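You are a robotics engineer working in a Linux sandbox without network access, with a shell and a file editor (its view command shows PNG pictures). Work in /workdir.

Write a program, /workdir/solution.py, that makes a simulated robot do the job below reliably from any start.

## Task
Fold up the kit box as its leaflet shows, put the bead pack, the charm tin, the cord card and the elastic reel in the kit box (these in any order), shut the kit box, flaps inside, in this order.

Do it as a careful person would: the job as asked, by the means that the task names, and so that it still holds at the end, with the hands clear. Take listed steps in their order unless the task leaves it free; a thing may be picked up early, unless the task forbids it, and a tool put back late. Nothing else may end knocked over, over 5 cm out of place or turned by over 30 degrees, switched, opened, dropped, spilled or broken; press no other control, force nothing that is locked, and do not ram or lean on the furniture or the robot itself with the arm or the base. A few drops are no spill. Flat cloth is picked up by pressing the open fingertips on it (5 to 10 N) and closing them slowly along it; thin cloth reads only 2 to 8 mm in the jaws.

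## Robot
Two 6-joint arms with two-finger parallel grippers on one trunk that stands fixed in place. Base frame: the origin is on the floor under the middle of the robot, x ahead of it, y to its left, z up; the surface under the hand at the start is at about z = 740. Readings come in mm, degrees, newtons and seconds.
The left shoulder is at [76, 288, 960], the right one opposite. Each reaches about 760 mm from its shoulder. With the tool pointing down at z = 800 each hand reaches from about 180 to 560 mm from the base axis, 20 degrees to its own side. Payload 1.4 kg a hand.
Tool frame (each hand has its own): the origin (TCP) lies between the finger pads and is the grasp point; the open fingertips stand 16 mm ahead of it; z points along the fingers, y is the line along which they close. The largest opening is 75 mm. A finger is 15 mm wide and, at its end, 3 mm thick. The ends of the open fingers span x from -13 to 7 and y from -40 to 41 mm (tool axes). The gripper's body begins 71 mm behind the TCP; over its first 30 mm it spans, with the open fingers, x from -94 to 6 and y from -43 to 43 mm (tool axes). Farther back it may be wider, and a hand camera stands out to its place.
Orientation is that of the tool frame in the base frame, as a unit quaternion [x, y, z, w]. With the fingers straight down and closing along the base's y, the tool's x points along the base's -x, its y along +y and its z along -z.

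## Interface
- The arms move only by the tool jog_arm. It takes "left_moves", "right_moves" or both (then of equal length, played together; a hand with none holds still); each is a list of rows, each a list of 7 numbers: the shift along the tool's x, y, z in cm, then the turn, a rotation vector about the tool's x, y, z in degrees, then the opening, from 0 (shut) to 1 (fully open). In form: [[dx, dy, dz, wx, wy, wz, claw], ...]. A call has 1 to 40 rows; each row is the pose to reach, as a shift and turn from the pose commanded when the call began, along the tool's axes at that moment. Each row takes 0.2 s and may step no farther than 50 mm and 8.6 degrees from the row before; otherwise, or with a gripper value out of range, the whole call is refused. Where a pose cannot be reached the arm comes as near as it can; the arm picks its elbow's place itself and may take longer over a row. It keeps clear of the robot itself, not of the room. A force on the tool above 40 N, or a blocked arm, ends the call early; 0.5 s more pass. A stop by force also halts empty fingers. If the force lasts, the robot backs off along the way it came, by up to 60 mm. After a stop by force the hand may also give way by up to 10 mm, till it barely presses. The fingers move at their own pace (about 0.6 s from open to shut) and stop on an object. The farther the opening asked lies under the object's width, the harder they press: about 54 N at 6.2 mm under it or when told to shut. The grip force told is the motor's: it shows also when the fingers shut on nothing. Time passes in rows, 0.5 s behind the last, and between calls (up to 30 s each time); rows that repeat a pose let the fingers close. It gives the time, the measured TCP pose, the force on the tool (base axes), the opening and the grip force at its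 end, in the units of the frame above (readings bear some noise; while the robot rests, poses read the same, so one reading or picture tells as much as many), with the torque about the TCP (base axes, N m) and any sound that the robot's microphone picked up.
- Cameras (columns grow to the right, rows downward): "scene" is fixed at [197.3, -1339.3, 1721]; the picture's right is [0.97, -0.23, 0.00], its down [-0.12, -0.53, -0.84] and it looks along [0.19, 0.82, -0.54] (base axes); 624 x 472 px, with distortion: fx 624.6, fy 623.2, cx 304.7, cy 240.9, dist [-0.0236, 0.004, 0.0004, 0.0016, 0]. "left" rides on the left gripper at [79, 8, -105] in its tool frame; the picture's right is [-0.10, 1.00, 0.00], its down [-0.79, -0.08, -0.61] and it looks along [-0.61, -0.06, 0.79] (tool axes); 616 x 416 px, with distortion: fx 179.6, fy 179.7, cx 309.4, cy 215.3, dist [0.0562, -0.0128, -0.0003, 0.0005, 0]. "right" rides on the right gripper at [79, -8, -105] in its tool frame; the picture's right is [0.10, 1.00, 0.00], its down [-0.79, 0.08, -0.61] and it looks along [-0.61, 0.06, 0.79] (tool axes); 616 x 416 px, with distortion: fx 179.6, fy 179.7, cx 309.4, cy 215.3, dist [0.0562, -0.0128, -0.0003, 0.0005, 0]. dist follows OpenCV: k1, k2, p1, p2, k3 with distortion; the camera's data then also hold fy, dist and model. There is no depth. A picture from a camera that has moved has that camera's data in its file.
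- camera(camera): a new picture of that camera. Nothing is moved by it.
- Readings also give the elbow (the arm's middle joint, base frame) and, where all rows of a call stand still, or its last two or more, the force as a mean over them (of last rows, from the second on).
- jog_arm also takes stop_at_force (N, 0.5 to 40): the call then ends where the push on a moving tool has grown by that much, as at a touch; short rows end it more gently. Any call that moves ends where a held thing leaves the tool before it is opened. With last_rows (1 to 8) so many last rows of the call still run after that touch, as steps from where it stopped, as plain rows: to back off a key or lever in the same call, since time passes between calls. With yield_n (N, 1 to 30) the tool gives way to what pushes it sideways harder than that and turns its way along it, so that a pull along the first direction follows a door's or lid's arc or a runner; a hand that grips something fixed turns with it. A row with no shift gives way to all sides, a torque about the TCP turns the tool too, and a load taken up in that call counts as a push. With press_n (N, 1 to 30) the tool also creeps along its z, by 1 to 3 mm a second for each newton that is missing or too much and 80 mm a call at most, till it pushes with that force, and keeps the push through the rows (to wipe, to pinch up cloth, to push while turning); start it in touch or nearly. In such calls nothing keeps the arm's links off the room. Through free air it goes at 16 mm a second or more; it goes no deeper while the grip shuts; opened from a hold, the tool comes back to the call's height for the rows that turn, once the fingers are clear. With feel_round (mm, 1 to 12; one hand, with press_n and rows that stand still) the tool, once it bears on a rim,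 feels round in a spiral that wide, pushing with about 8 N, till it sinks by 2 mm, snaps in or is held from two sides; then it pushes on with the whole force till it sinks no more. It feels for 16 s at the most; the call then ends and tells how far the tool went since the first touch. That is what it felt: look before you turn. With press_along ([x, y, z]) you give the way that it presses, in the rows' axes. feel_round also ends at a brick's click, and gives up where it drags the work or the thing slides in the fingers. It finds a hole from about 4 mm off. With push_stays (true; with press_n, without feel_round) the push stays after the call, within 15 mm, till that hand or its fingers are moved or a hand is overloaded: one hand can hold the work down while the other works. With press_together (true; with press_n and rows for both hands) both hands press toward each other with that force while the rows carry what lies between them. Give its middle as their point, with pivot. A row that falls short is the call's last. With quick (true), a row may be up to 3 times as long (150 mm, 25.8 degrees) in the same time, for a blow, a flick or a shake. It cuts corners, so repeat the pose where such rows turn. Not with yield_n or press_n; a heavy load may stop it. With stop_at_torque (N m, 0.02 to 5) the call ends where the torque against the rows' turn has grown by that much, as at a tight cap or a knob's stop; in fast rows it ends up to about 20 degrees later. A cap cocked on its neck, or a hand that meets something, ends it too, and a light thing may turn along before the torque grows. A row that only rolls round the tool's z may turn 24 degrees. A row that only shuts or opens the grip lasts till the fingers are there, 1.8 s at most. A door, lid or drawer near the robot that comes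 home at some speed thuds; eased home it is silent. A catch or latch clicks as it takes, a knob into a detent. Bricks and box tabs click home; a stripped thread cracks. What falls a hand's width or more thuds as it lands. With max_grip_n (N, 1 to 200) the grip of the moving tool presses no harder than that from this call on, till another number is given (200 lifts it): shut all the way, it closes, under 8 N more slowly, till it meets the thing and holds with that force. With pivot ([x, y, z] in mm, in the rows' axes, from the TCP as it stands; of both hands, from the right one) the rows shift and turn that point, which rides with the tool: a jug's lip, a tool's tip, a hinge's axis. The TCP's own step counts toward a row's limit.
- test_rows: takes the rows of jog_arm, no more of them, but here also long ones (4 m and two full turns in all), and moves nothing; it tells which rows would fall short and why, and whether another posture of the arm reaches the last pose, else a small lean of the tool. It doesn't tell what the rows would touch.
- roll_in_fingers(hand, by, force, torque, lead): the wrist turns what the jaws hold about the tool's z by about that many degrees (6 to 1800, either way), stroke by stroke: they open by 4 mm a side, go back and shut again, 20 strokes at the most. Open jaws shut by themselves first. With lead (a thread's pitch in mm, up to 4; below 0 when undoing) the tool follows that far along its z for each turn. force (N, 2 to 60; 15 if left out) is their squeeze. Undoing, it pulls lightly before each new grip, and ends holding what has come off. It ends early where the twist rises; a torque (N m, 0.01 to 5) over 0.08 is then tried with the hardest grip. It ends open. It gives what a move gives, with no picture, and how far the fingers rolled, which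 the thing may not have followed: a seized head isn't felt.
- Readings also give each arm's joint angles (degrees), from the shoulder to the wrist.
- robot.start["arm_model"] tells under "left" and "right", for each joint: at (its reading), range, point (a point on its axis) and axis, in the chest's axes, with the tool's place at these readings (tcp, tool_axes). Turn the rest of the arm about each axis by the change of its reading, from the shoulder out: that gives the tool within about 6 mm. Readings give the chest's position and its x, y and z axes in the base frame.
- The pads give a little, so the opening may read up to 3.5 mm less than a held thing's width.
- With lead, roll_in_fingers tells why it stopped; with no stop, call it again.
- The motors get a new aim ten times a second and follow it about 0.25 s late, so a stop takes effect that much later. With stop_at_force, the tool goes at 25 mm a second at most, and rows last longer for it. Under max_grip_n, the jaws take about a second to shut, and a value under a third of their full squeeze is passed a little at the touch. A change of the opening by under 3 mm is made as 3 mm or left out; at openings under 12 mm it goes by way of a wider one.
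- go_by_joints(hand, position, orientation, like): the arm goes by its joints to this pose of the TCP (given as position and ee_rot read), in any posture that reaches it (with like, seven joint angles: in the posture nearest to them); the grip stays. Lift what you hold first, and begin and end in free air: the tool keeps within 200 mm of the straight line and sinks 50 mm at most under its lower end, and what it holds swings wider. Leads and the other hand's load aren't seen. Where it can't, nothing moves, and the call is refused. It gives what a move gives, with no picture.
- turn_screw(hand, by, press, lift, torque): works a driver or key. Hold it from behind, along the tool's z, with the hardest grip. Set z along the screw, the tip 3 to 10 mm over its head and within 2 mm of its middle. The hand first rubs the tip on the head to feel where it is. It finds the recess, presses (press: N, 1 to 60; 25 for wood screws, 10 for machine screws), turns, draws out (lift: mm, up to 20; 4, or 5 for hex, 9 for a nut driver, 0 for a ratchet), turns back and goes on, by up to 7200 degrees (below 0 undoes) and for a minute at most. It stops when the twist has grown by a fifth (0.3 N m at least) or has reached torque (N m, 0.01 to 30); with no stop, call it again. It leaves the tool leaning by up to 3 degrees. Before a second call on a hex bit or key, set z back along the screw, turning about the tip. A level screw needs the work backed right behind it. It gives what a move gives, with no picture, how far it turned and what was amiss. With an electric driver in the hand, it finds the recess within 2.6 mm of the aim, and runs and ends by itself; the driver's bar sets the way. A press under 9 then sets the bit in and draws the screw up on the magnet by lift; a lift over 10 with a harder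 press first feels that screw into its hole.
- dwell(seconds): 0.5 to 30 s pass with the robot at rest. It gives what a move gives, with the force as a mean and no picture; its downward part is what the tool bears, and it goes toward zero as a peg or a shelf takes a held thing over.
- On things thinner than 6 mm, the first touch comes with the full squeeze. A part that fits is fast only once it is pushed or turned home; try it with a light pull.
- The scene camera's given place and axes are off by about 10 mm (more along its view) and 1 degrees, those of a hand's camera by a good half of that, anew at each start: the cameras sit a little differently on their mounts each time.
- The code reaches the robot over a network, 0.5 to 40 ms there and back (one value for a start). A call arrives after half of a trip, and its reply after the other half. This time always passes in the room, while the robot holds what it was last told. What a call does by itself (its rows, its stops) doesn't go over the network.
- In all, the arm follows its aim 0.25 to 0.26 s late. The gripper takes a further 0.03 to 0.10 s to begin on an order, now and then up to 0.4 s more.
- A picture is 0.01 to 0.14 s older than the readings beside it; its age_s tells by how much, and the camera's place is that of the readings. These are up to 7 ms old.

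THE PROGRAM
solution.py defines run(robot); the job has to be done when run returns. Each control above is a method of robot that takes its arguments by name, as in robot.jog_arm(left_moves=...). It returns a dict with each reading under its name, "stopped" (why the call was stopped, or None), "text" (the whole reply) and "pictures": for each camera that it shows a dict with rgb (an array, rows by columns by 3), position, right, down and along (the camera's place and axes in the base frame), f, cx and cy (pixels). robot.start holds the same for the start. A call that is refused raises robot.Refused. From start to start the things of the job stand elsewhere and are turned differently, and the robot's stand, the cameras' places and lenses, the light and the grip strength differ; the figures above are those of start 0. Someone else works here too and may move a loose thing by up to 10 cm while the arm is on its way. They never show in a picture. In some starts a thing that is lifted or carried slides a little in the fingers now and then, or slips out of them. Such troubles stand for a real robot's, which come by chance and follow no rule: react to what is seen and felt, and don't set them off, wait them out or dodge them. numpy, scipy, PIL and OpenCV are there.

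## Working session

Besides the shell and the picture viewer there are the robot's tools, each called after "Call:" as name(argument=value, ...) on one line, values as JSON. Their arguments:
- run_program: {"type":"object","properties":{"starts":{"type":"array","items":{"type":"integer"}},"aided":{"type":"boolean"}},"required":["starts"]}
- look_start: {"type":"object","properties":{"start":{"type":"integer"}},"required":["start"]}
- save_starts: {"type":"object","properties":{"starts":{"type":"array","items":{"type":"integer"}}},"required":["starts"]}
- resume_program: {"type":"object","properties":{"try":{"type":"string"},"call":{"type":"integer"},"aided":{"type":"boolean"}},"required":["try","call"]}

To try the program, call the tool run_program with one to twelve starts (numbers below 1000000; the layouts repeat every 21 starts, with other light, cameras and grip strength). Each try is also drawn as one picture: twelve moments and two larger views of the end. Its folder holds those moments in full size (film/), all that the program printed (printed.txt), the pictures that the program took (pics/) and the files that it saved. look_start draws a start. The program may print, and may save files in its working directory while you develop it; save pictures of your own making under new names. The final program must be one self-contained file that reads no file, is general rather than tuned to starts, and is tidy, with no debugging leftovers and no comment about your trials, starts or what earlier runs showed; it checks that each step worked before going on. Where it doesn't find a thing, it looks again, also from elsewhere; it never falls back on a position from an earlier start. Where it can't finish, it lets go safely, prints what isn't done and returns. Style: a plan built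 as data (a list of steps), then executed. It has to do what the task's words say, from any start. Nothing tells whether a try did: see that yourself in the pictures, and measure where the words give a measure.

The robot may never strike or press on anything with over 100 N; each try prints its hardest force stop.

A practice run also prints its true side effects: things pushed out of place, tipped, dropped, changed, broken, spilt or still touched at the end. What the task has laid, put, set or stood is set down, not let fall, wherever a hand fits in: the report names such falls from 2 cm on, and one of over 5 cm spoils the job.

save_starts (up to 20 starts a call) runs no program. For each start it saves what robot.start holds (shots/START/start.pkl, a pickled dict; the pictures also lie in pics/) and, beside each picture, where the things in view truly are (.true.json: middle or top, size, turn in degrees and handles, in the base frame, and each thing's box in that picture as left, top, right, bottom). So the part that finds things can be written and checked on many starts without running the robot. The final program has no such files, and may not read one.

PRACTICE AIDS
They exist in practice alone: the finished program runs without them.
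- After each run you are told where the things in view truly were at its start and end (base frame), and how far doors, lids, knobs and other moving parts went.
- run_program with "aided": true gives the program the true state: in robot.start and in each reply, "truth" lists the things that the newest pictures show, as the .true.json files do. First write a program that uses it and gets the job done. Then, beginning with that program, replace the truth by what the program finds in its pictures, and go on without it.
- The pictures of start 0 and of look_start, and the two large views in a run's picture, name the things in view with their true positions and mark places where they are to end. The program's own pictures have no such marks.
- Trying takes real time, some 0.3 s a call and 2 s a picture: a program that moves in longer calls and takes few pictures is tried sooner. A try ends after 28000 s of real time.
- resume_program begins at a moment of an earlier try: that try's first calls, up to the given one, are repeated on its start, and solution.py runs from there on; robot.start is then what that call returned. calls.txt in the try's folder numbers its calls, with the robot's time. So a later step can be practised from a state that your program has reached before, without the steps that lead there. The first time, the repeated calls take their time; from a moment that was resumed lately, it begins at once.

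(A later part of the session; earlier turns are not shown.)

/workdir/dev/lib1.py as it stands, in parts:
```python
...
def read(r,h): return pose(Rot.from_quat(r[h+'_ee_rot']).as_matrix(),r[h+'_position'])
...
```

```bash
cd /workdir && cat src/d_motion.py src/g_strokes.py src/h_job.py
```

```text
# ---------------------------------------------------------------- moving the soft arms

FRICTION = np.array([0.22, 0.8, 0.55, 0.45, 0.5, 0.35])     # how far each joint trails its command
STIFFNESS = np.array([80.0, 80.0, 80.0, 10.0, 10.0, 10.0])  # N m per radian
FLEX = np.array([0.14, 0.11, 0.11, 0.02, 0.03, 0.03])       # the links give so much more, unseen by the readings
MOST_LEAD = (105.0, 13.3)                                   # mm, degrees; farther off its command, an arm is blocked
JAW_STEP = 3.5                                              # the least by which the opening can be changed
USABLE = np.maximum(LIMITS + (1, -1), [[-180]] * 2 + [[FOREARM_BEND + 18]] + [[-180]] * 3).T
PARK = np.array([0.0, 8.0, 101.0, 62.0, 90.0, 0.0])         # joint angles out of the other arm's way


def give(hand, q, push):
    """How far the motors give under the push of the tip, and how far that moves the tip and turns the tool."""
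    R, origin, centres, axes = arm_chain(hand, q)
    levers = np.cross(axes, (origin + R @ APEX)[..., None, :] - centres)
    radians = (levers @ push[..., None])[..., 0] / 1000 / STIFFNESS
    moved, turned = ((radians[..., None] * rates).sum(-2) for rates in (levers, axes))
    return np.degrees(radians), moved, np.degrees(turned)


def strain(hand, q, push):
    """A push as a share of the most that the arm can exert."""
    return np.maximum(*(norm(lead) / most for lead, most in zip(give(hand, q, push)[1:], MOST_LEAD)))


@dataclass
class Arm:
    sent: np.ndarray        # the pose that the robot was last told
    target: np.ndarray      # the joint readings that are wanted
    gap: float
    sliding: np.ndarray = field(default_factory=lambda: np.zeros(6))    # which way each joint last went
    push: np.ndarray = field(default_factory=lambda: np.zeros(3))       # the force that the tip exerts
    lead: np.ndarray = field(default_factory=lambda: np.zeros(6))       # how far the motors give under it


class Arms:
    """Moves both tools to true poses, given in a working frame, and lets their tips push."""

    def __init__(self, robot, tracker):
        self.robot, self.tracker, self.reply = robot, tracker, robot.start
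        self.frame, self.heard = np.eye(4), ""
        poses = {hand: read_tool(self.reply, hand) for hand in HANDS}
        self.arm = {hand: Arm(T, joints_for(hand, T), OPENING) for hand, T in poses.items()}

    def joints(self, hand):
        """The joint readings, less what the links give under the load."""
        arm, read = self.arm[hand], joints_for(hand, read_tool(self.reply, hand))
        return read - FLEX * (arm.target + (1 + FLEX) * arm.lead - read)

    def gap(self, hand):
        return self.reply[f"{hand}_finger_gap"]

    def laden(self, hand):
        """Whether the fingers are told to shut and something thicker than card keeps them open."""
        return self.arm[hand].gap == 0 and self.gap(hand) > 20

    def pose(self, hand):
        return inverse(self.frame) @ self.tracker.tool(hand, self.joints(hand))

    def aim(self, hand):
        return inverse(self.frame) @ self.tracker.tool(hand, self.arm[hand].target)

    def tip(self, hand):
        return tip_of(self.pose(hand))

    def push(self, hand):
        return self.frame[:3, :3].T @ self.arm[hand].push

    def compliance(self, hand):
        """How far the tip moves per newton along each axis."""
        axes = self.frame[:3, :3]
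        return give(hand, self.arm[hand].target, axes.T)[1] @ axes

    def joints_near(self, hand, poses):
        """The joint readings for poses in the base frame; where a joint is at its end, the attitude gives way."""
        def miss(q, T):
            got = self.tracker.tool(hand, q)
            return np.r_[tip_of(got) - tip_of(T), 0.4 * rotation_vector(T[:3, :3].T @ got[:3, :3])]

        exact = self.tracker.joints(hand, np.array(poses))
        route = np.clip(exact, *USABLE)
        for k in np.flatnonzero((route != exact).any(1)):
            fit = optimize.least_squares(miss, route[k], bounds=USABLE, args=(poses[k],), ftol=1e-3)
            if norm(fit.fun[:3]) > 6:
                raise Failed(f"the {hand} hand cannot reach")
            route[k] = fit.x
        return route

    def go(self, paths, push=None, gap=None, mm=30.0, degrees=6.0, hold=0, **options):
        """Take hands through poses together; hands that are not named keep their pose and push."""
        paths = {h: list(path) if isinstance(path, list) else [path] for h, path in paths.items()}
        count = max(map(len, paths.values()))
        paths = {h: [self.aim(h)] + path + path[-1:] * (count - len(path)) for h, path in paths.items()}
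        rows = {h: [] for h in paths}
        for k in range(count):
            n = max(steps_between(path[k], path[k + 1], mm, degrees) for path in paths.values())
            for h, path in paths.items():
                rows[h] += [self.frame @ blend(path[k], path[k + 1], (i + 1) / n) for i in range(n)]
        self.run({h: self.joints_near(h, poses) for h, poses in rows.items()}, push, gap, hold, **options)

    def run(self, routes, push=None, gap=None, hold=0, gradually=False, **options):
        """Follow rows of joint angles, leading each joint by its friction and by the load it is to bear."""
        commands = {}
        for hand, route in routes.items():
            arm, commands[hand] = self.arm[hand], []
            wanted = self.frame[:3, :3] @ (push or {}).get(hand, np.zeros(3))
            before, arm.gap = arm.gap, float(np.clip((gap or {}).get(hand, arm.gap), 0, OPENING))
            for i, q in enumerate(list(route) + [route[-1]] * hold):
                arm.push = wanted if i or len(route) + hold == 1 else (arm.push + wanted) / 2
                arm.push = arm.push / max(strain(hand, q, arm.push), 1.0)
                lead = give(hand, q, arm.push)[0]
                arm.sliding = np.clip(arm.sliding + 4 * (q - arm.target) + (lead - arm.lead), -1, 1)
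                arm.target, arm.lead = q, lead
                command = q + arm.sliding * FRICTION + (1 + FLEX) * lead
                command[2] = max(command[2], FOREARM_BEND + 4)
                to_go = gradually * max(1 - (i + 1) / len(route), 0) * (before - arm.gap)
                commands[hand].append((tool_at(hand, np.clip(command, *(LIMITS + (0.5, -0.5)).T)),
                                       arm.gap + JAW_STEP * int(to_go / JAW_STEP)))
        self.send([dict(zip(commands, row)) for row in zip(*commands.values())], options)

    def send(self, todo, options):
        """Jog through commanded poses and openings, in calls and steps of the size that the robot takes."""
        def jog(hand, T, gap):
            D = inverse(self.arm[hand].sent) @ T
            return [*map(float, D[:3, 3] / 10), *map(float, rotation_vector(D[:3, :3])), gap / OPENING]

        while todo:
            rows, last = [], {h: self.arm[h].sent for h in todo[0]}
            for row in todo:
                n = max(steps_between(last[h], T, 48, 8.4) for h, (T, _) in row.items())
                rows += [{h: (blend(last[h], T, (i + 1) / n), gap) for h, (T, gap) in row.items()} for i in range(n)]
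                last = {h: T for h, (T, _) in row.items()}
            batch, todo = rows[:40], rows[40:]
            moves = {f"{hand}_moves": [jog(hand, *row[hand]) for row in batch] for hand in last}
            try:
                self.reply = self.robot.jog_arm(**moves, **options)
            except self.robot.Refused as refusal:
                self.halt(refusal)
            text, stopped = self.reply["text"], self.reply["stopped"]
            self.heard += "".join(line for line in text.splitlines() if line.startswith("heard"))
            if stopped and "left the tool" in stopped:
                done = int(stopped.split("row ")[1].split()[0])
                resting = {h: (arm.sent, arm.gap) for h, arm in self.arm.items()}
                todo = [{**resting, **row} for row in batch[min(done, len(batch) - 1):] + todo]
                self.get_in_step()
            elif stopped or "out of reach" in text:
                self.halt(stopped or "a pose was out of reach")
            else:
                for hand, (T, _) in batch[-1].items():
                    self.arm[hand].sent = T

    def halt(self, reason):
        self.get_in_step()
        self.arm = {hand: Arm(arm.sent, joints_for(hand, arm.sent), arm.gap if self.laden(hand) else self.gap(hand))
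                    for hand, arm in self.arm.items()}
        raise Failed(reason)

    def get_in_step(self):
        """After a stop the robot's command is known only roughly; a move by the joints sets it anew."""
        for hand in HANDS:
            self.arm[hand].sent = read_tool(self.reply, hand)
            try:
                self.reply = self.robot.go_by_joints(
                    hand=hand, position=list(self.reply[f"{hand}_position"]),
                    orientation=list(self.reply[f"{hand}_ee_rot"]), like=list(self.reply[f"{hand}_joint angles"]))
            except self.robot.Refused as refusal:
                print(f"the {hand} arm is out of step: {refusal}")

    def rise(self, *hands, height=110.0, gap=None):
        """Lift hands straight up from where they are till their tips are that high over the table."""
        paths = {}
        for hand in hands:
            T = self.pose(hand)
            lift = TABLE + height - apply(self.frame, tip_of(T))[2]
            if lift > 1:
                self.arm[hand].target = self.joints(hand)
                paths[hand] = shift(z=lift) @ T
        if paths:
            self.go(paths, gap=gap)

    def swing(self, stops):
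        """Poses through stops in joint angles, along which no tip sinks under its way's ends."""
        rows = {h: [] for h in stops}
        for k in range(len(next(iter(stops.values()))) - 1):
            n = max(int((abs(q[k + 1] - q[k]) / [5, 5, 6, 7, 7, 8]).max()) + 1 for q in stops.values())
            for hand, q in stops.items():
                low = min(tip_of(self.tracker.tool(hand, end))[2] for end in q[k:k + 2])
                for share in np.arange(1, n + 1) / n:
                    T = self.tracker.tool(hand, q[k] + share * (q[k + 1] - q[k]))
                    rows[hand].append(shift(z=max(0.0, low - tip_of(T)[2])) @ T)
        return rows

    def travel(self, goals, gap=None):
        """Swing raised hands to far poses (None parks one), round each other if need be."""
        ends, ways = {h: self.joints_near(h, [self.frame @ T])[0] for h, T in goals.items() if T is not None}, []
        for hand in goals.keys() - ends.keys():
            intrusion = SIGN[hand] * (self.frame @ goals[OTHER[hand]])[1, 3]
            ends[hand] = np.r_[np.interp(intrusion, [0, 220], [0, -35]), PARK[1:]]
        for detour in ((), *[(h,) for h in goals], tuple(goals)):
            stops = {}
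            for hand, end in ends.items():
                now = self.arm[hand].target
                aside = [np.r_[PARK[:5], q[5]] for q in (now, end)] if hand in detour else [now] * 2 * bool(detour)
                stops[hand] = [now, *aside, end]
            rows = self.swing(stops)
            poses = [rows.get(h) or itertools.repeat(self.frame @ self.aim(h)) for h in HANDS]
            ways.append((min(hands_apart(*pair) for pair in zip(*poses)), rows))
            if ways[-1][0] > 25:
                break
        rows = max(ways, key=lambda way: way[0])[1]
        self.run({h: self.joints_near(h, poses) for h, poses in rows.items()}, gap=gap, hold=1)

    def wait(self, seconds):
        self.reply = self.robot.dwell(seconds=seconds)

    def picture(self, hand):
        lens = self.robot.camera(camera=hand)["pictures"][hand]
        flex = joints_for(hand, read_tool(self.reply, hand)) - self.joints(hand)
        return Picture(hand, lens, joints_for(hand, read_camera(lens) @ inverse(self.tracker.mounts[hand])) - flex,
                       self.gap(hand))


# ---------------------------------------------------------------- the hands' poses, in the box frame

OUTWARD = {"left": 180.0, "right": 0.0}     # the bearing of each hand's own side of the box


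def pressing(point, toward, lean, pitch, side, height=0.0):
    """Shut fingers over a point of the flat card."""
    return reach([*point, HALF_CARD + height], attitude(toward, lean, pitch, side))


def holders(hand, points, toward):
    ways = (toward, toward + 40, toward - 40)
    return parts(hand, pressing, [()], points, ways, (32, 18), (10, 32), (1, -1), push=-8.5 * Z)


def radial(name, angle):
    return cos(angle) * PANELS[name].outward + sin(angle) * Z


def astride(name, along, pitch, side, inside, roll, gap):
    """Jaws across a crease: one finger stands on the card that far inside it, and the hand rolls about that finger."""
    panel = PANELS[name]
    foot = panel.hinge + along * panel.axis - inside * panel.outward + HALF_CARD * Z
    return reach(foot, attitude(bearing(*panel.outward[:2]), -roll, pitch, side), -side * gap / 2)


def at_back_ear(hand, roll, pitch, angle, radius=39.0):
    """Shut fingers behind a back ear.

    At first they are low and lean away from its top edge: pushed high up, the side would lean in and jam the ear.
    """
    s, height = SIGN[hand], np.interp(angle, [25, 90], [13, 30])
    camera = 270 - s * np.interp(angle, [0, 150], [roll, 0])
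    lean = np.interp(angle, [50, 140], [27 - 0.14 * roll + 0.6 * pitch, 15])
    point = np.array([s * (96.5 + 0.1 * height - radius * sin(angle)), 61 + radius * cos(angle), height])
    R = turn(Y, s * lean) @ facing(camera, pitch)
    return reach(point + APEX[0] * R[:, 0], R)


def on_front_ear(hand, begin, pitch, angle):
    """Fingers astride a front ear, with the camera toward its crease from the angle `begin` on."""
    s = SIGN[hand]
    point = (s * (100 - 36 * sin(angle)), -61 - 36 * cos(angle), 27)
    return reach(point, facing(90 - s * max(angle, begin), pitch))


def on_side(hand, camera, along, pitch, out=0.0):
    """Fingers astride a side that stands."""
    return reach((SIGN[hand] * (96.5 + out), along, 19), facing(camera, pitch))


def front_contact(along, stage):
    """Where and which way to push the inner wall: up to stage 90 the front rises, then it rolls in."""
    wall, top = min(stage, 90), np.interp(stage, [90, 115, 195, 270], [90, 104, 180, 171])
    ahead = partial(radial, "front wall")
    way, radius = ahead(stage + 90), np.interp(stage, [10, 70, 100], [24, 30, 33])
    point = (along, -64, HALF_CARD) + 43 * ahead(wall) + 7 * ahead(min(stage, top)) + radius * ahead(stage)
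    return point - np.interp(wall, [10, 55], [15, 3]) * way, way


def front_force(stage):
    return np.interp(stage, [100, 120, 190, 215], [2.5, 5, 5, 8])


def front_lean(stage):
    return np.interp(stage, [50, 90, 135, 180, 225], [50, 35, 30, 15, 0])


def front_gap(stage):
    """The opening that keeps the outer finger behind the front wall while the inner one rolls."""
    return np.interp(stage, [40, 85, 150, 180, 210, 250], [0, 44, 50, 43, 39, 22]) * (stage > 52)
< truncated lines 294-298 >
... + 2.5 * R[:, 0], R, -side * (front_gap(stage) / 2 + HALF_CARD))


def on_flap(pitch, side, slope, flap=52.0, out=0.0):
    """Fingers astride the flap while the lid is lifted to a slope, which bends mostly the back wall's crease."""
    lid, flap = np.interp(slope, [0, 22, 100], [0, 10, 15]), flap - np.interp(slope, [50, 85], [0, 12])
    place = fold({"back wall": slope - lid, "lid": lid, "flap": flap})["flap"]
    return reach(apply(place, (0, 241 + out, HALF_CARD)), attitude(90, 90 - slope - flap, pitch, side))


def on_lid(pitch, side, wall, lid, radius, lean, off=0.0):
    """Shut fingers on the lid's outer face, or off it, while the back wall and the lid stand at these angles."""
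    point = apply(fold({"back wall": wall, "lid": lid})["lid"], (0, 107 + radius, -off))
    return reach(point, attitude(90, lean, pitch, side))


def before_box(pitch, side, y, z, lean):
    """Shut fingers that lean away from the box's front."""
    return reach((0, y, z), attitude(270, lean, pitch, side))


def grasp(camera, pitch, point=(0, 0), foot=0.0):
    """Fingers round a good that stands at a point."""
    offset = 9 * sin(pitch - 21) * np.array([cos(camera), sin(camera)])
    return reach([*(point - offset), foot + 3.5], facing(camera, pitch))


def side_grips():
    """Ways to slide the box by its left side."""
    return [(part,) for part in parts("left", on_side, [()], ["left"], (270, 90), (10, -15), (10, -15, 30))]


def flat_grips():
    """Ways to slide the flat blank under two fingertips, pressed on its ears or wings."""
    spots = [np.array([s * x, y]) for s in (-1, 1) for x, y in ((118, -86), (118, 86), (108, 178))]
    teams = []
    for toward in range(0, 360, 45):
        lefts, rights = ([parts(hand, pressing, [()], [spot], [way], [12], [24], [side])[0] for spot in spots]
                         for hand, way, side in (("left", toward, 1), ("right", toward + 180, -1)))
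        teams += [(lefts[i], rights[j]) for i, j in itertools.permutations(range(len(spots)), 2)
                  if (spots[i] - spots[j]) @ (cos(toward), sin(toward)) > 130]
    return teams


# ---------------------------------------------------------------- what the steps share

SURVEY = [      # for each hand: where its tip is, and its attitude
    {"left": ((380, 230, 900), (90, 10, 0, 1)), "right": ((360, -170, 900), (-90, 10, 0, -1))},
    {"left": ((470, 190, 850), (90, 35, 15, 1)), "right": ((440, -40, 860), (-90, 35, 15, -1))},
    {"left": ((400, 200, 860), (170, 15, 10, -1)), "right": ((430, -120, 850), (-170, 15, 10, 1))},
    {"left": ((430, 170, 860), (50, 10, 20, 1)), "right": ((400, -130, 880), (-50, 25, 15, -1))},
]


class Job:
    """The robot, what it knows of the scene, and the skills that several steps use."""

    def __init__(self, robot):
        self.tracker = Tracker(robot.start)
        self.arms = Arms(robot, self.tracker)
        self.table = self.planner = None

    # -- looking

    def survey(self):
        """Look round from several poses: find the box, the arms' errors, the mat and the goods."""
        arms, tracker = self.arms, self.tracker
        pictures = [arms.picture(hand) for hand in HANDS]
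        for views in SURVEY:
            pictures += self.view(views)
        for picture in pictures:
            tracker.use_fingertips(picture)
        tracker.expect_place((450, 100, 0))
        if not self.search(pictures, 192, 180):
            raise Failed("the blank is not to be seen")
        self.table = Table(tracker, pictures)
        self.planner = Planner(tracker, self.table)
        for name in GOODS:
            self.spot(name, pictures)

    def view(self, views):
        """Pictures from poses in the base frame; fingers that are empty open."""
        self.arms.rise(*HANDS, height=self.headroom())
        lift = shift(z=max(0.0, self.headroom() - 110))
        self.arms.travel({hand: inverse(self.arms.frame) @ lift @ reach(point, attitude(*way))
                          for hand, (point, way) in views.items()},
                         gap={hand: OPENING for hand in views if not self.arms.laden(hand)})
        return [self.arms.picture(hand) for hand in views]

    def take_in(self, pictures, place, mm, unknown=(), roughly=False):
        """Fit the box, believed near a place, to pictures; unless most of them fit, nothing is kept."""
        tracker, fits = self.tracker, []
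        before = tracker.x.copy(), tracker.P.copy()
        tracker.expect_place(place, mm, mm / 2)
        for picture in pictures:
            tracker.move_on(picture)
            begin = next(tracker.candidates([picture], 48, 16)) if roughly else None
            fits.append(tracker.update(picture, unknown, begin))
        if np.mean(fits) < (0.7 if len(fits) > 2 else 0.5):
            tracker.x, tracker.P = before
            return False
        self.arms.frame = on_table(tracker.place)
        return True

    def search(self, pictures, mm, degrees, unknown=()):
        places = self.tracker.candidates(pictures[:2], mm, degrees)
        return any(self.take_in(pictures, place, 30, unknown, roughly=True) for place in places)

    def look(self, *hands, mm=4.0, unknown=(), settles=lambda pictures: True):
        """Find the box from where the hands are.  If that does not settle it, look from elsewhere and come back."""
        arms, found = self.arms, False
        poses = {hand: arms.frame @ arms.aim(hand) for hand in HANDS}
        gaps = {hand: arm.gap for hand, arm in arms.arm.items()}
        for views in [None, *SURVEY]:
            pictures = self.view(views) if views else [arms.picture(hand) for hand in hands]
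            if self.take_in(pictures, self.tracker.place, mm, unknown) or self.search(pictures, 128, 48, unknown):
                found = True
                if settles(pictures):
                    break
        if not found:
            raise Failed("the box is not to be seen")
        if views:
            poses = {hand: inverse(arms.frame) @ T for hand, T in poses.items()}
            arms.travel({hand: self.clear_above(T) for hand, T in poses.items()}, gap=gaps)

    def look_again(self, *hands):
        """Make sure that the box has stayed under the hands."""
        place = self.tracker.place
        self.look(*hands)
        if norm((self.tracker.place - place) * (1, 1, 3)) > 30:
            raise Failed("the box is not where it was")

    def measure(self, ranges, mm=4.0):
        """Look how some creases stand, given the angles to try for each, till one choice clearly fits best."""
        trials = grid(*ranges.values())
        scores = np.zeros(len(trials))

        def settles(pictures):
            scores[:] += sum(self.tracker.agreement(picture, ranges, trials) for picture in pictures)
            best = trials[scores.argmax()]
            self.tracker.expect_angles(dict(zip(ranges, best)), 3.0)
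            return (scores[abs(trials - best).max(1) > 11] < scores.max() - 1.5).all()

        self.look(*HANDS, mm=mm, unknown=ranges, settles=settles)
        return self.tracker.angles

    def review(self, ranges):
        """Raise the hands and see how things stand."""
        self.arms.rise(*HANDS, height=self.headroom())
        return self.measure(ranges) if ranges else self.look(*HANDS)

    def spot(self, name, pictures, near=None, higher=0.0):
        """Look for a good in pictures, near a place or all over the mat, and note where it is."""
        table = self.table
        low, high = (table.low, table.high) if near is None else (near[:2] - 60, near[:2] + 60)
        foot = BOARD.height if near is None else table.foot(near)
        place = find_good(self.tracker, pictures, GOODS[name], low, high, foot + higher)
        if place is not None:
            table.goods[name] = place
        return place is not None

    # -- moving

    def headroom(self):
        return max(card_points(self.tracker.angles)[:, 2].max() + 55, 95.0)

    def clear_above(self, T):
        """A pose, raised till it clears the box."""
        return shift(z=max(self.headroom() - tip_of(T)[2], 0.0)) @ T

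    def approach(self, goals, gap=None):
        """Bring hands over poses, with shut fingers unless told, and look at the box from there."""
        self.arms.rise(*HANDS, height=self.headroom())
        self.arms.travel({hand: self.clear_above(goals[hand]) if hand in goals else None for hand in HANDS},
                         gap={**dict.fromkeys(goals, 0.0), **(gap or {})})
        self.look_again(*goals)

    def hold(self, holder, force):
        """Press the card onto the table."""
        self.arms.go({holder.hand: holder.stroke(10.0)})
        self.arms.go({holder.hand: holder.stroke()}, {holder.hand: -1.5 * Z}, mm=5)
        for share in (0.6, 1.0):
            self.arms.go({holder.hand: holder.stroke()}, {holder.hand: -share * force * Z}, hold=1)

    def grip(self, hand, T, name):
        """Shut the fingers on a panel."""
        self.arms.go({hand: T}, gap={hand: 0.0}, hold=4, max_grip_n=200)
        if not 0.6 < self.arms.gap(hand) < 6:
            raise Failed(f"the {name} is not between the fingers")

    def braced(self, hand, path, push, **options):
        """Take a hand through poses with a push, while the other one, which holds the box, bears half of it."""
        arms, other = self.arms, OTHER[hand]
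        counter = np.r_[-0.5 * push[:2], arms.push(other)[2]]
        arms.go({hand: path, other: arms.aim(other)}, push={hand: push, other: counter}, **options)

    def follow(self, hand, stroke, contact, force, begin, end, gap=None, between=None, step=13.0):
        """Push along a stroke, the harder the more the hand lags; gives how far it got.

        For each stage of the stroke, `contact` tells the point that is pushed and which way, and `force` how hard.
        """
        arms, at, stalls, extra, aside = self.arms, begin, 0, 0.0, 0.0
        for _ in range(30):
            aim = min(at + step, end)
            point, way = contact(aim)
            way = unit(way + contact(at)[1])
            across = unit(np.cross(way, np.cross(contact(at + 30)[1], contact(at - 30)[1])))
            self.braced(hand, stroke(aim), (force(aim) + extra) * way + aside * across,
                        gap=gap and {hand: gap(aim)}, mm=6, gradually=True)
            if between:
                between()
            got = apply(arms.pose(hand) @ inverse(stroke(aim)), point)
            stages = np.arange(at - 20, aim + 25)
            reached = stages[np.argmin([norm(contact(stage)[0] - got) for stage in stages])]
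            stalls = stalls + 1 if reached < at + step / 4 and extra >= 6 else 0
            soft = arms.compliance(hand)
            extra = np.clip(extra + 1.1 * (point - got) @ way / (way @ soft @ way) + 0.2, -2, 6)
            aside = np.clip(aside + 0.45 * (contact(reached)[0] - got) @ across / (across @ soft @ across), -3, 3)
            at = reached
            if at > end - 4 or stalls > 1:
                break
        return at

    def steer(self, goals, times=1):
        """Move to poses against whatever resists, by adding to the pushes what is missing."""
        arms = self.arms
        pushes = {hand: arms.push(hand) for hand in goals}
        for _ in range(times):
            for hand, T in goals.items():
                lag = tip_of(arms.aim(hand)) - arms.tip(hand)
                pushes[hand] = np.clip(pushes[hand] + lag * (0.3, 0.9, 0.9) / np.diag(arms.compliance(hand)), -14, 14)
            arms.go(goals, push=pushes, mm=5, hold=1)

    def ease(self, *hands):
        """Take the load off hands where they are."""
        self.arms.go({hand: self.arms.pose(hand) for hand in hands})

    def let_go(self):
        """Open the fingers that may hold something, and raise both hands clear."""
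        arms = self.arms
        wider = {hand: np.interp(arms.gap(hand), [0.5, 1, 6, 10], [0, 16, 22, 40]) + arms.gap(hand) for hand in HANDS}
        arms.go({hand: arms.pose(hand) for hand in HANDS}, gap=wider, hold=3, max_grip_n=200)
        arms.rise(*HANDS, height=self.headroom())
        arms.get_in_step()

    # -- sliding the box to where a step can be done

    def pinch(self, grip):
        """Take a side between the fingers, which sets it upright."""
        arms, hand, side = self.arms, grip.hand, f"{grip.stroke.args[0]} side"
        out = np.clip(25 * cos(self.tracker.angles[side]), 0, 15)
        arms.go({hand: [shift(z=35) @ grip.stroke(out), grip.stroke(out)]}, mm=20)
        self.grip(hand, grip.stroke(), side)
        self.tracker.expect_angles({side: 88})

    def carry(self, grip, path):
        arms, hand = self.arms, grip.hand
        self.approach({hand: grip.stroke()}, gap={hand: 48})
        self.pinch(grip)
        arms.go({hand: list(inverse(arms.frame) @ on_table(path[1:]) @ shift(z=2) @ grip.stroke())}, mm=18, degrees=5)
        arms.frame = on_table(path[-1])
        arms.go({hand: grip.stroke()})
        arms.go({hand: grip.stroke()}, gap={hand: 24}, hold=2)

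    def drag(self, team, path, force=7.0):
        arms = self.arms
        self.approach({part.hand: part.stroke() for part in team})
        arms.go({part.hand: part.stroke(10.0) for part in team})
        arms.go({part.hand: part.stroke() for part in team}, push=dict.fromkeys(HANDS, -force * Z), mm=5)
        frames = inverse(arms.frame) @ on_table(path)
        for k in range(0, len(path) - 1, 2):
            paths = {part.hand: list(frames[k:k + 3] @ part.stroke()) for part in team}
            ways = {hand: tip_of(poses[-1]) - tip_of(poses[0]) for hand, poses in paths.items()}
            pushes = {hand: force * (0.55 * way / max(norm(way), 12) - Z) for hand, way in ways.items()}
            arms.go({hand: poses[1:] for hand, poses in paths.items()}, push=pushes, mm=10, degrees=4)
        arms.go({hand: arms.pose(hand) for hand in HANDS}, push=dict.fromkeys(HANDS, -2 * Z))

    def make_ready(self, steps):
        """Choose the team for the first of these steps, after sliding the box to a better place if need be."""
        planner, tracker = self.planner, self.tracker
        for _ in range(7):
            team, margin = planner.choose(steps[0].teams(self))
            if margin >= ENOUGH:
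                return team
            standing = tracker.angles["left side"] > 55
            grips = side_grips() if standing else flat_grips()
            path = planner.route(grips, (step.teams(self) for step in steps))
            if len(path) < 2:
                break
            grip, path = planner.leg(grips, path)
            if standing:
                self.carry(*grip, path)
            else:
                self.drag(grip, path)
            tracker.expect_place(path[-1])
            self.arms.rise(*HANDS, height=self.headroom())
            self.look(*(part.hand for part in grip), mm=15)
        team, margin = planner.choose(steps[0].teams(self))
        if margin < -2:
            raise Failed("there is no place at which the hands can do it")
        return team
```

```bash
cd /workdir && cat dev/wrap.py dev/b.py dev/ov.py
```

```text
# ================================================================ development wrapper
import pickle, sys, time, traceback
np.set_printoptions(precision=0, suppress=True, linewidth=200)
LOG = open("log.txt", "w", buffering=1)
SHORT = {"left side": "LS", "right side": "RS", "left front ear": "lfe", "right front ear": "rfe", "left back ear": "lbe",
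         "right back ear": "rbe", "front wall": "fw", "wall top": "wt", "inner wall": "iw", "back wall": "bw", "lid": "lid",
         "lid flap": "flap", "flap": "flap", "left lid wing": "lw", "right lid wing": "rw", "left wing": "lw", "right wing": "rw"}


def log(*a):
    print(*a, file=LOG)


def vec(v):
    return ",".join(f"{x:.0f}" for x in np.asarray(v, float) + 0.0).replace("-0,", "0,")


class Spy:
    def __init__(s, robot):
        s.robot, s.start, s.Refused, s.n, s.job = robot, robot.start, robot.Refused, 0, None
        s.things, s.ang, s.shown, s.ref, s.clock = {}, {}, {}, None, 0
        s.see(robot.start)

    def see(s, r):
        for t in r.get("truth", []):
            s.things[t["name"]] = t
            if "now" in t and t["name"][8:] in SHORT:
                s.ang[SHORT[t["name"][8:]]] = t["now"]

    def truebox(s):
        t = s.things.get("kit box")
        return t and pose(turn(Z, t["yaw"]), t["centre"])

    def __getattr__(s, name):
        def call(**k):
            r = getattr(s.robot, name)(**k)
            s.n += 1
            s.see(r)
            s.clock = r.get("clock", s.clock)
            if name != "camera":
                s.note(name, k, r)
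                if "leant" in r["text"] and s.n > getattr(s.__class__, "leant", 0) + 15:
                    s.__class__.leant = s.n
                    for c in ("scene", "left", "right"):
                        s.robot.camera(camera=c); s.n += 1
                    log(f"   pics@{s.n}", vec(r["left_joint angles"]), vec(r["right_joint angles"]))
            return r
        return call

    def note(s, name, k, r):
        a = s.job.arms
        st = [f for f in traceback.extract_stack() if f.name not in ("call", "note", "send", "run", "go", "braced", "attempt", "spied", "<lambda>")]
        who = "/".join(f.name[:9] + (str(f.lineno) if f.name == "perform" else "") for f in st[-2:])
        old, a.reply = a.reply, r
        txt = ""
        for h in HANDS:
            if h + "_moves" in k or norm(a.arm[h].push) > 0:
                e = a.tip(h) - tip_of(a.aim(h))
                txt += f" {h[0].upper()}({vec(a.tip(h))})e({vec(e)})" + (f"F({vec(a.push(h))})" if norm(a.arm[h].push) > 0.1 else "") + (f"g{a.gap(h):.0f}" if a.gap(h) > 1 else "") + (f"G{r[h + '_grasp_force']:.0f}" if a.gap(h) > 1 and r[h + "_grasp_force"] > 1 else "")
                if norm(np.array(r[h + "_wrist_force"])) > 32: txt += f"W{norm(np.array(r[h + '_wrist_force'])):.0f}"
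        d = hands_apart(a.pose("left"), a.pose("right"))
        a.reply = old
        if d < 8:
            txt += f" CLOSE{d:.0f}"
        for n, v in s.ang.items():
            if abs(v - s.shown.get(n, 0)) > 1.5:
                txt += f" {n}={v:.0f}"
                s.shown[n] = v
        for n in ("kit board", *GOODS):
            if n in s.things:
                c = np.array(s.things[n]["centre"][:2]); was = s.shown.setdefault(n, c)
                if norm(c - was) > 4 and (n == "kit board" or not any(a.laden(h) for h in HANDS)):
                    txt += f" MOVED {n[-5:]}({vec(c - was)})"; s.shown[n] = c
        B = s.truebox()
        if B is not None and s.ref is not None:
            D = inverse(a.frame) @ s.ref @ B
            dy = bearing(*D[:2, 0])
            if norm(D[:3, 3]) > 2.5 or abs(dy) > 1.5 or s.things["kit box"].get("tilt", 0) > 1:
                txt += f" box({vec(D[:3, 3])};{dy:.0f};t{s.things['kit box'].get('tilt', 0):.0f})"
        extra = [l for l in r["text"].split("\n") if l and not l.startswith(("left_", "right_", "chest", "clock", "left joints", "right joints", "stops so far"))]
        log(f"{s.n} {who.replace('spied_att/', '').replace('perform', 'p')}{txt}", *(["!!", " ".join(extra).replace("out of reach, approached as far as the arm can","OOR")[:260]] if extra else []))


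def plain(job, spy, index):
    arms = {k: v for k, v in job.arms.__dict__.items() if k not in ("robot", "tracker", "arm", "reply")}
    return pickle.dumps(dict(tracker=job.tracker.__dict__, table=job.table.__dict__, arms=arms, arm={h: a.__dict__ for h, a in job.arms.arm.items()},
                             reply={k: v for k, v in job.arms.reply.items() if k not in ("pictures", "arm_model")},
                             job={k: v for k, v in job.__dict__.items() if k not in ("tracker", "arms", "table", "planner")},
                             spy={k: v for k, v in spy.__dict__.items() if k not in ("robot", "start", "Refused", "job")}, index=index))


def restored(spy, state):
    S = pickle.loads(state)
    def make(cls, d):
        o = cls.__new__(cls); o.__dict__.update(d); return o
    job = make(Job, S["job"])
    job.tracker, job.table = make(Tracker, S["tracker"]), make(Table, S["table"])
    job.arms = make(Arms, {**S["arms"], "robot": spy, "tracker": job.tracker, "reply": S["reply"], "arm": {h: make(Arm, d) for h, d in S["arm"].items()}})
    job.planner = Planner(job.tracker, job.table)
    spy.__dict__.update(S["spy"])
    return job, S["index"]


def after(cls, name, then):
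    inner = getattr(cls, name)
    def spied(self, *a, **k):
        r = inner(self, *a, **k)
        then(self, r, *a, **k)
        return r
    setattr(cls, name, spied)


real_run = run


def run(robot):
    spy, states, t0 = Spy(robot), {}, time.time()

    def snap(job, step):
        states[spy.n] = plain(job, spy, PLAN.index(step))
        pickle.dump(states, open("state.pkl", "wb"))

    def looked(job, ok, pictures, *a, **k):
        t, B, txt = job.tracker, spy.truebox(), ""
        if ok and B is not None:
            if spy.ref is not None:
                D = inverse(job.arms.frame) @ spy.ref @ B
                txt = f"off({vec(D[:3, 3])};{bearing(*D[:2, 0]):.1f})"
            spy.ref = job.arms.frame @ inverse(B)
        log(f"   look@{spy.n} {'ok' if ok else 'BAD'} n{len(pictures)} fit{vec(t.last_fit)} place({vec(t.place)}) {txt}")

    def measured(job, angles, *scans):
        log("   measured", " ".join(f"{SHORT[n]}={v:.0f}" + (f"({spy.ang[SHORT[n]]:.0f})" if SHORT[n] in spy.ang else "") for n, v in angles.items() if abs(v) > 3 or abs(spy.ang.get(SHORT[n], 0)) > 3))

    def scanned(job, r, ranges, **k):
        log("   scanned", " ".join(f"{SHORT[n]}={r[n]:.0f}({spy.ang.get(SHORT[n], -99):.0f})" for n in ranges))

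    after(Job, "measure", scanned)

    def ready(job, team, steps):
        log(f"   team@{spy.n}", [(p.hand[0], [a if isinstance(a, str) else np.round(a).astype(int).tolist() for a in p.stroke.args]) for p in team], f"margin {job.planner.choose([team])[1]:.0f}")
        snap(job, steps[0])

    def spotted(job, place, name, *a, **k):
        t = spy.things.get(name)
        log(f"   spot {name}", vec(job.table.goods[name]) if place else None, f"true {vec([*apply(spy.ref, t['centre'])[:2], t['yaw'] + bearing(*spy.ref[:2, 0])])}" if t and spy.ref is not None else "")

    after(Job, "take_in", looked); after(Job, "make_ready", ready); after(Job, "spot", spotted)
    after(Planner, "leg", lambda p, r, grips, path: log("   slide", vec(r[1][0]), "->", vec(r[1][-1]), "of", vec(path[-1]), [q.stroke.args for q in r[0]]))
    inner_attempt, inner_init, inner_failed = attempt, Job.__init__, Failed.__init__

    def spied_attempt(job, steps):
        log(f"== {PLAN.index(steps[0])} {steps[0].title} @{spy.n} {spy.clock:.0f}s real {time.time() - t0:.0f}s")
        snap(job, steps[0])
        if PLAN.index(steps[0]) >= STOP:
            raise KeyboardInterrupt
        return inner_attempt(job, steps)

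    def init(job, robot):
        spy.job = job
        if STATE:
            other, index = restored(spy, STATE)
            job.__dict__.update(other.__dict__)
            job.survey = lambda: None
            global SKIP
            SKIP = index
        else:
            inner_init(job, robot)

    def failed(e, *a):
        inner_failed(e, *a)
        log("   FAILED", *a)

    Job.__init__, Failed.__init__ = init, failed
    globals()["attempt"] = lambda job, steps: PLAN.index(steps[0]) < SKIP or (job.__dict__.pop("survey", 0), spied_attempt(job, steps))
    globals()["print"] = lambda *a, file=None, _p=__builtins__["print"] if isinstance(__builtins__, dict) else __builtins__.print: _p(*a, file=file) if file else _p(str(a[0])[:110])
    try:
        real_run(spy)
    except KeyboardInterrupt:
        pass
    except Exception:
        log(traceback.format_exc())
        print(traceback.format_exc()[-400:])
    log(f"== end @{spy.n} {spy.clock:.0f}s real {time.time() - t0:.0f}s", spy.ang)


SKIP = 0
"b.py [stop=N] [tries=N] [from=RUN:START:CALL] [patch=file]: build solution.py with the dev wrapper"
import sys,glob,pickle
o=dict(a.split('=') for a in sys.argv[1:])
src=''.join(open(f).read() for f in sorted(glob.glob('/workdir/src/*.py')))
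if 'patch' in o: src+='\n\n'+open('/workdir/dev/'+o['patch']).read()
st=None
if 'from' in o:
    r,s,c=map(int,o['from'].split(':'));S=pickle.load(open(f'/workdir/runs/{r:03d}_start{s}/state.pkl','rb'));st=S[c]
src+=open('/workdir/dev/wrap.py').read()+f"STOP={o.get('stop',99)}\nSTATE={st!r}\n"+(f"ATTEMPTS={o['tries']}\n" if 'tries' in o else '')
open('/workdir/solution.py','w').write(src)
"ov.py RUN [starts]: one line per start: failures, notes from the robot, final angles"
import sys,re,glob,ast
for d in sorted(glob.glob(f'/workdir/runs/{int(sys.argv[1]):03d}_start*'),key=lambda d:int(d.split('start')[1])):
    if sys.argv[2:] and d.split('start')[1] not in sys.argv[2:]: continue
    out=[];step='s';n=0;slides=0
    for l in open(d+'/log.txt'):
        if m:=re.match(r'== (\d+) ',l): step=m[1]
        elif m:=re.match(r'(\d+) ',l): n=m[1]
        if 'slide' in l[:9]: slides+=1
        if 'FAILED' in l: out.append(f'[{step}@{n} {l.strip()[7:60]}]')
        elif 'BAD' in l: out.append(f'bad{step}@{n}')
        elif '!!' in l and 'heard: click' not in l and 'stopped' not in l.split('!!')[1][:12]: out.append(f'({step}@{n} {l.split("!!")[1].strip()[:60]})')
        elif 'Error' in l: out.append(l.strip()[:100])
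        elif l.startswith('== end'):
            a=ast.literal_eval(l[l.index('{'):]);out.append(l[3:l.index('{')]+' '.join(f'{k}{v:.0f}' for k,v in a.items() if abs(v-90)>3.5))
    print('#'+d.split('start')[1],f'slides{slides}',' '.join(out))
```

```bash
cd /workdir && python3 dev/b.py && python3 -c "import ast;ast.parse(open('solution.py').read())"
```

```text
(no output)
```

Call:
run_program(starts=[106,108,109,110,111,117,118,121,122,124], aided=true)

```text
start 106: the program ran to its end; ended at 790 s after 527 calls; force stops 0; side effects: none; picture: runs/073_start106/film.png
truly, at the start (base frame, mm): kit box middle [422.0, 62.0, 741.0], turned -123.0 degrees; bead pack middle [338.0, -139.0, 754.0], turned -127.0 degrees; kit box inside top [423.0, 61.0, 743.0], turned -123.0 degrees; charm tin middle [393.0, -182.0, 754.0], turned -127.0 degrees; cord card middle [453.0, -227.0, 754.0], turned -127.0 degrees; elastic reel middle [512.0, -273.0, 754.0], turned -127.0 degrees; beige goods board middle [425.0, -206.0, 743.0], turned -127.0 degrees; kit box right front ear middle [284.0, 10.0, 741.0], turned to -0.0 degrees (shut 90.0, open 0.0); kit box wall top middle [329.0, 122.0, 741.0], turned to -0.0 degrees (shut 90.0, open 0.0); kit box inner wall middle [308.0, 135.0, 741.0], turned to 0.0 degrees (shut 90.0, open 0.0); kit box right back ear middle [430.0, -83.0, 741.0], turned to 0.0 degrees (shut 90.0, open 0.0); kit box front wall middle [350.0, 108.0, 741.0], turned to -0.0 degrees (shut 90.0, open 0.0); kit box right side middle [358.0, -37.0, 741.0], turned to 0.0 degrees (shut 90.0, open 0.0); kit box right lid wing middle [506.0, -120.0, 741.0], turned to 0.0 degrees (shut 90.0, open 0.0); kit box left front ear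 middle [412.0, 209.0, 741.0], turned to -0.0 degrees (shut 90.0, open 0.0); kit box back wall middle [494.0, 16.0, 741.0], turned to -0.0 degrees (shut 90.0, open 0.0)
truly, at the end (base frame, mm): kit box middle [363.0, 151.0, 741.0], turned -5.0 degrees; kit box inside top [363.0, 153.0, 743.0], turned -5.0 degrees; kit box lid middle [363.0, 158.0, 782.0], turned to 95.1 degrees (shut 90.0, open 0.0); kit box wall top middle [358.0, 90.0, 785.0], turned to 86.9 degrees (shut 90.0, open 0.0); kit box front wall middle [357.0, 87.0, 763.0], turned to 89.3 degrees (shut 90.0, open 0.0); kit box inner wall middle [358.0, 94.0, 764.0], turned to 92.2 degrees (shut 90.0, open 0.0); kit box lid flap middle [358.0, 99.0, 762.0], turned to 84.4 degrees (shut 90.0, open 0.0); kit box back wall middle [368.0, 216.0, 763.0], turned to 87.3 degrees (shut 90.0, open 0.0); kit box left front ear middle [288.0, 96.0, 763.0], turned to 89.5 degrees (shut 90.0, open 0.0); kit box left lid wing middle [273.0, 163.0, 766.0], turned to 96.5 degrees (shut 90.0, open 0.0); kit box left back ear middle [296.0, 218.0, 763.0], turned to 89.3 degrees (shut 90.0, open 0.0); kit box left side middle [266.0, 159.0, 763.0], turned to 89.7 degrees (shut 90.0, open 0.0); kit box right side middle [459.0, 143.0, 763.0], turned to 90.2 degrees (shut 90.0, open 0.0); beige goods board middle [425.0, -206.0, 743.0], turned -127.0 degrees; box leaflet middle [785.0, 105.0, 873.0], turned -84.0 degrees
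truly, parts that move: kit box right front ear turns from 90 (shut) to 0 (open) degrees: -0 at the start, -9.8 to 164.9 on the way, 89.6 at the end; kit box wall top turns from 90 (shut) to 0 (open) degrees: -0 at the start, -0 to 98.1 on the way, 86.9 at the end; kit box inner wall turns from 90 (shut) to 0 (open) degrees: 0 at the start, 0 to 105.7 on the way, 92.2 at the end; kit box right back ear turns from 90 (shut) to 0 (open) degrees: 0 at the start, -9.7 to 171.7 on the way, 89.4 at the end; kit box front wall turns from 90 (shut) to 0 (open) degrees: -0 at the start, -0 to 90.9 on the way, 89.3 at the end; kit box right side turns from 90 (shut) to 0 (open) degrees: 0 at the start, 0 to 139 on the way, 90.2 at the end; kit box right lid wing turns from 90 (shut) to 0 (open) degrees: 0 at the start, 0 to 165.6 on the way, 99 at the end; kit box left front ear turns from 90 (shut) to 0 (open) degrees: -0 at the start, -8.6 to 162.7 on the way, 89.5 at the end

start 108: the program ran to its end; ended at 914 s after 601 calls; force stops 0; side effects: none; picture: runs/073_start108/film.png
truly, at the start (base frame, mm): kit box middle [502.0, 113.0, 741.0], turned 12.0 degrees; bead pack middle [471.0, -227.0, 754.0], turned 45.0 degrees; kit box inside top [502.0, 115.0, 743.0], turned 12.0 degrees; charm tin middle [422.0, -178.0, 754.0], turned 46.0 degrees; cord card middle [368.0, -125.0, 754.0], turned 45.0 degrees; elastic reel middle [315.0, -73.0, 754.0], turned 46.0 degrees; beige goods board middle [393.0, -150.0, 743.0], turned 45.0 degrees; kit box left side middle [386.0, 89.0, 741.0], turned to 0.0 degrees (shut 90.0, open 0.0); kit box left back ear middle [369.0, 172.0, 741.0], turned to 0.0 degrees (shut 90.0, open 0.0); kit box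 left front ear middle [405.0, 3.0, 741.0], turned to -0.0 degrees (shut 90.0, open 0.0); kit box left lid wing middle [361.0, 256.0, 741.0], turned to 0.0 degrees (shut 90.0, open 0.0); kit box inner wall middle [530.0, -19.0, 741.0], turned to 0.0 degrees (shut 90.0, open 0.0); kit box back wall middle [484.0, 197.0, 741.0], turned to -0.0 degrees (shut 90.0, open 0.0); kit box wall top middle [525.0, 5.0, 741.0], turned to -0.0 degrees (shut 90.0, open 0.0); kit box front wall middle [520.0, 29.0, 741.0], turned to -0.0 degrees (shut 90.0, open 0.0); kit box lid middle [467.0, 276.0, 741.0], turned to -0.0 degrees (shut 90.0, open 0.0)
truly, at the end (base frame, mm): kit box middle [363.0, 181.0, 741.0], turned 1.0 degrees; kit box inside top [363.0, 183.0, 743.0], turned 1.0 degrees; kit box lid middle [363.0, 187.0, 783.0], turned to 92.8 degrees (shut 90.0, open 0.0); kit box wall top middle [364.0, 120.0, 785.0], turned to 83.1 degrees (shut 90.0, open 0.0); kit box front wall middle [364.0, 117.0, 763.0], turned to 89.3 degrees (shut 90.0, open 0.0); kit box inner wall middle [364.0, 124.0, 764.0], turned to 95.8 degrees (shut 90.0, open 0.0); kit box lid flap middle [364.0, 128.0, 765.0], turned to 87.1 degrees (shut 90.0, open 0.0); kit box back wall middle [363.0, 246.0, 763.0], turned to 88.5 degrees (shut 90.0, open 0.0); kit box left front ear middle [294.0, 120.0, 763.0], turned to 89.5 degrees (shut 90.0, open 0.0); kit box left lid wing middle [272.0, 184.0, 767.0], turned to 94.3 degrees (shut 90.0, open 0.0); kit box left back ear middle [290.0, 241.0, 763.0], turned to 89.4 degrees (shut 90.0, open 0.0); kit box left side middle [266.0, 180.0, 763.0], turned to 89.2 degrees (shut 90.0, open 0.0); kit box right side middle [460.0, 182.0, 763.0], turned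 to 89.2 degrees (shut 90.0, open 0.0); beige goods board middle [393.0, -150.0, 743.0], turned 46.0 degrees
truly, parts that move: kit box left side turns from 90 (shut) to 0 (open) degrees: 0 at the start, 0 to 138.5 on the way, 89.2 at the end; kit box left back ear turns from 90 (shut) to 0 (open) degrees: 0 at the start, -8.6 to 169.5 on the way, 89.4 at the end; kit box left front ear turns from 90 (shut) to 0 (open) degrees: -0 at the start, -8.6 to 164.8 on the way, 89.5 at the end; kit box left lid wing turns from 90 (shut) to 0 (open) degrees: 0 at the start, 0 to 157.8 on the way, 94.3 at the end; kit box inner wall turns from 90 (shut) to 0 (open) degrees: 0 at the start, 0 to 109.9 on the way, 95.8 at the end; kit box back wall turns from 90 (shut) to 0 (open) degrees: -0 at the start, -0.3 to 90.6 on the way, 88.5 at the end; kit box wall top turns from 90 (shut) to 0 (open) degrees: -0 at the start, -0 to 96.5 on the way, 83.1 at the end; kit box front wall turns from 90 (shut) to 0 (open) degrees: -0 at the start, -0 to 91.2 on the way, 89.3 at the end
fold in the right back ear: it stands at 28 degrees
raise the lid: stopped in row 8 (right hand): the arm was blocked; the commanded pose is now the measured one
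raise the lid: stopped in row 8 (right hand): the arm was blocked; the commanded pose is now the measured one

start 109: the program ran to its end; ended at 606 s after 410 calls; force stops 2, the hardest at 40 N; side effects: none; picture: runs/073_start109/film.png
truly, at the start (base frame, mm): kit box middle [489.0, 150.0, 741.0], turned 45.0 degrees; bead pack middle [383.0, -135.0, 754.0], turned -94.0 degrees; kit box inside top [488.0, 151.0, 743.0], turned 45.0 degrees; charm tin middle [453.0, -140.0, 754.0], turned -94.0 degrees; cord card middle [527.0, -145.0, 754.0], turned -94.0 degrees; elastic reel middle [602.0, -150.0, 754.0], turned -94.0 degrees; beige goods board middle [493.0, -143.0, 743.0], turned -94.0 degrees; kit box left back ear middle [346.0, 126.0, 741.0], turned to 0.0 degrees (shut 90.0, open 0.0); kit box left lid wing middle [293.0, 192.0, 741.0], turned to 0.0 degrees (shut 90.0, open 0.0); kit box left side middle [406.0, 66.0, 741.0], turned to 0.0 degrees (shut 90.0, open 0.0); kit box left front ear middle [468.0, 4.0, 741.0], turned to -0.0 degrees (shut 90.0, open 0.0); kit box back wall middle [428.0, 210.0, 741.0], turned to -0.0 degrees (shut 90.0, open 0.0); kit box lid middle [371.0, 267.0, 741.0], turned to -0.0 degrees (shut 90.0, open 0.0); kit box lid flap middle [317.0, 321.0, 741.0], turned to 0.0 degrees (shut 90.0, open 0.0); kit box front wall middle [550.0, 89.0, 741.0], turned to -0.0 degrees (shut 90.0, open 0.0); kit box right lid wing middle [445.0, 345.0, 741.0], turned to 0.0 degrees (shut 90.0, open 0.0)
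truly, at the end (base frame, mm): kit box middle [420.0, 179.0, 742.0], turned 7.0 degrees; bead pack middle [377.0, -125.0, 754.0], turned -92.0 degrees; kit box inside top [420.0, 181.0, 743.0], turned 7.0 degrees; charm tin middle [453.0, -141.0, 754.0], turned -94.0 degrees; cord card middle [527.0, -146.0, 754.0], turned -94.0 degrees; elastic reel middle [602.0, -151.0, 754.0], turned -94.0 degrees; kit box inner wall middle [433.0, 74.0, 793.0], turned to 22.7 degrees (shut 90.0, open 0.0); kit box wall top middle [433.0, 78.0, 769.0], turned to 26.1 degrees (shut 90.0, open 0.0); kit box right back ear middle [487.0, 249.0, 766.0], turned to 89.3 degrees (shut 90.0, open 0.0); kit box right side middle [519.0, 192.0, 763.0], turned to 82.0 degrees (shut 90.0, open 0.0); kit box front wall middle [430.0, 98.0, 754.0], turned to 34.1 degrees (shut 90.0, open 0.0); kit box right front ear middle [500.0, 126.0, 767.0], turned to 84.4 degrees (shut 90.0, open 0.0); kit box left front ear middle [356.0, 108.0, 766.0], turned to 86.0 degrees (shut 90.0, open 0.0); kit box back wall middle [409.0, 264.0, 742.0], turned to -0.0 degrees (shut 90.0, open 0.0); kit box left side middle [321.0, 166.0, 763.0], turned to 82.5 degrees (shut 90.0, open 0.0); kit box right lid wing middle [505.0, 361.0, 742.0], turned to 0.4 degrees (shut 90.0, open 0.0)
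truly, parts that move: kit box left back ear turns from 90 (shut) to 0 (open) degrees: 0 at the start, -13.7 to 170.3 on the way, 73.4 at the end; kit box left lid wing turns from 90 (shut) to 0 (open) degrees: 0 at the start, 0 to 0.4 on the way, 0.4 at the end; kit box left side turns from 90 (shut) to 0 (open) degrees: 0 at the start, 0 to 140.9 on the way, 82.5 at the end; kit box left front ear turns from 90 (shut) to 0 (open) degrees: -0 at the start, -13.7 to 165.6 on the way, 86 at the end; kit box back wall turns from 90 (shut) to 0 (open) degrees: -0 at the start, -0.3 to 1 on the way, -0 at the end; kit box lid turns from 90 (shut) to 0 (open) degrees: -0 at the start, -0 to 0.4 on the way, 0 at the end; kit box lid flap turns from 90 (shut) to 0 (open) degrees: 0 at the start, 0 to 0 on the way, 0 at the end; kit box front wall turns from 90 (shut) to 0 (open) degrees: -0 at the start, -0.1 to 91.5 on the way, 34.1 at the end
raise and lock the front wall: stopped in row 3 (left hand): the force on the tool passed its limit at 40 N (t
raise and lock the front wall: the tabs did not click
raise and lock the front wall: stopped in row 2 (right hand): the arm was blocked; the commanded pose is now t
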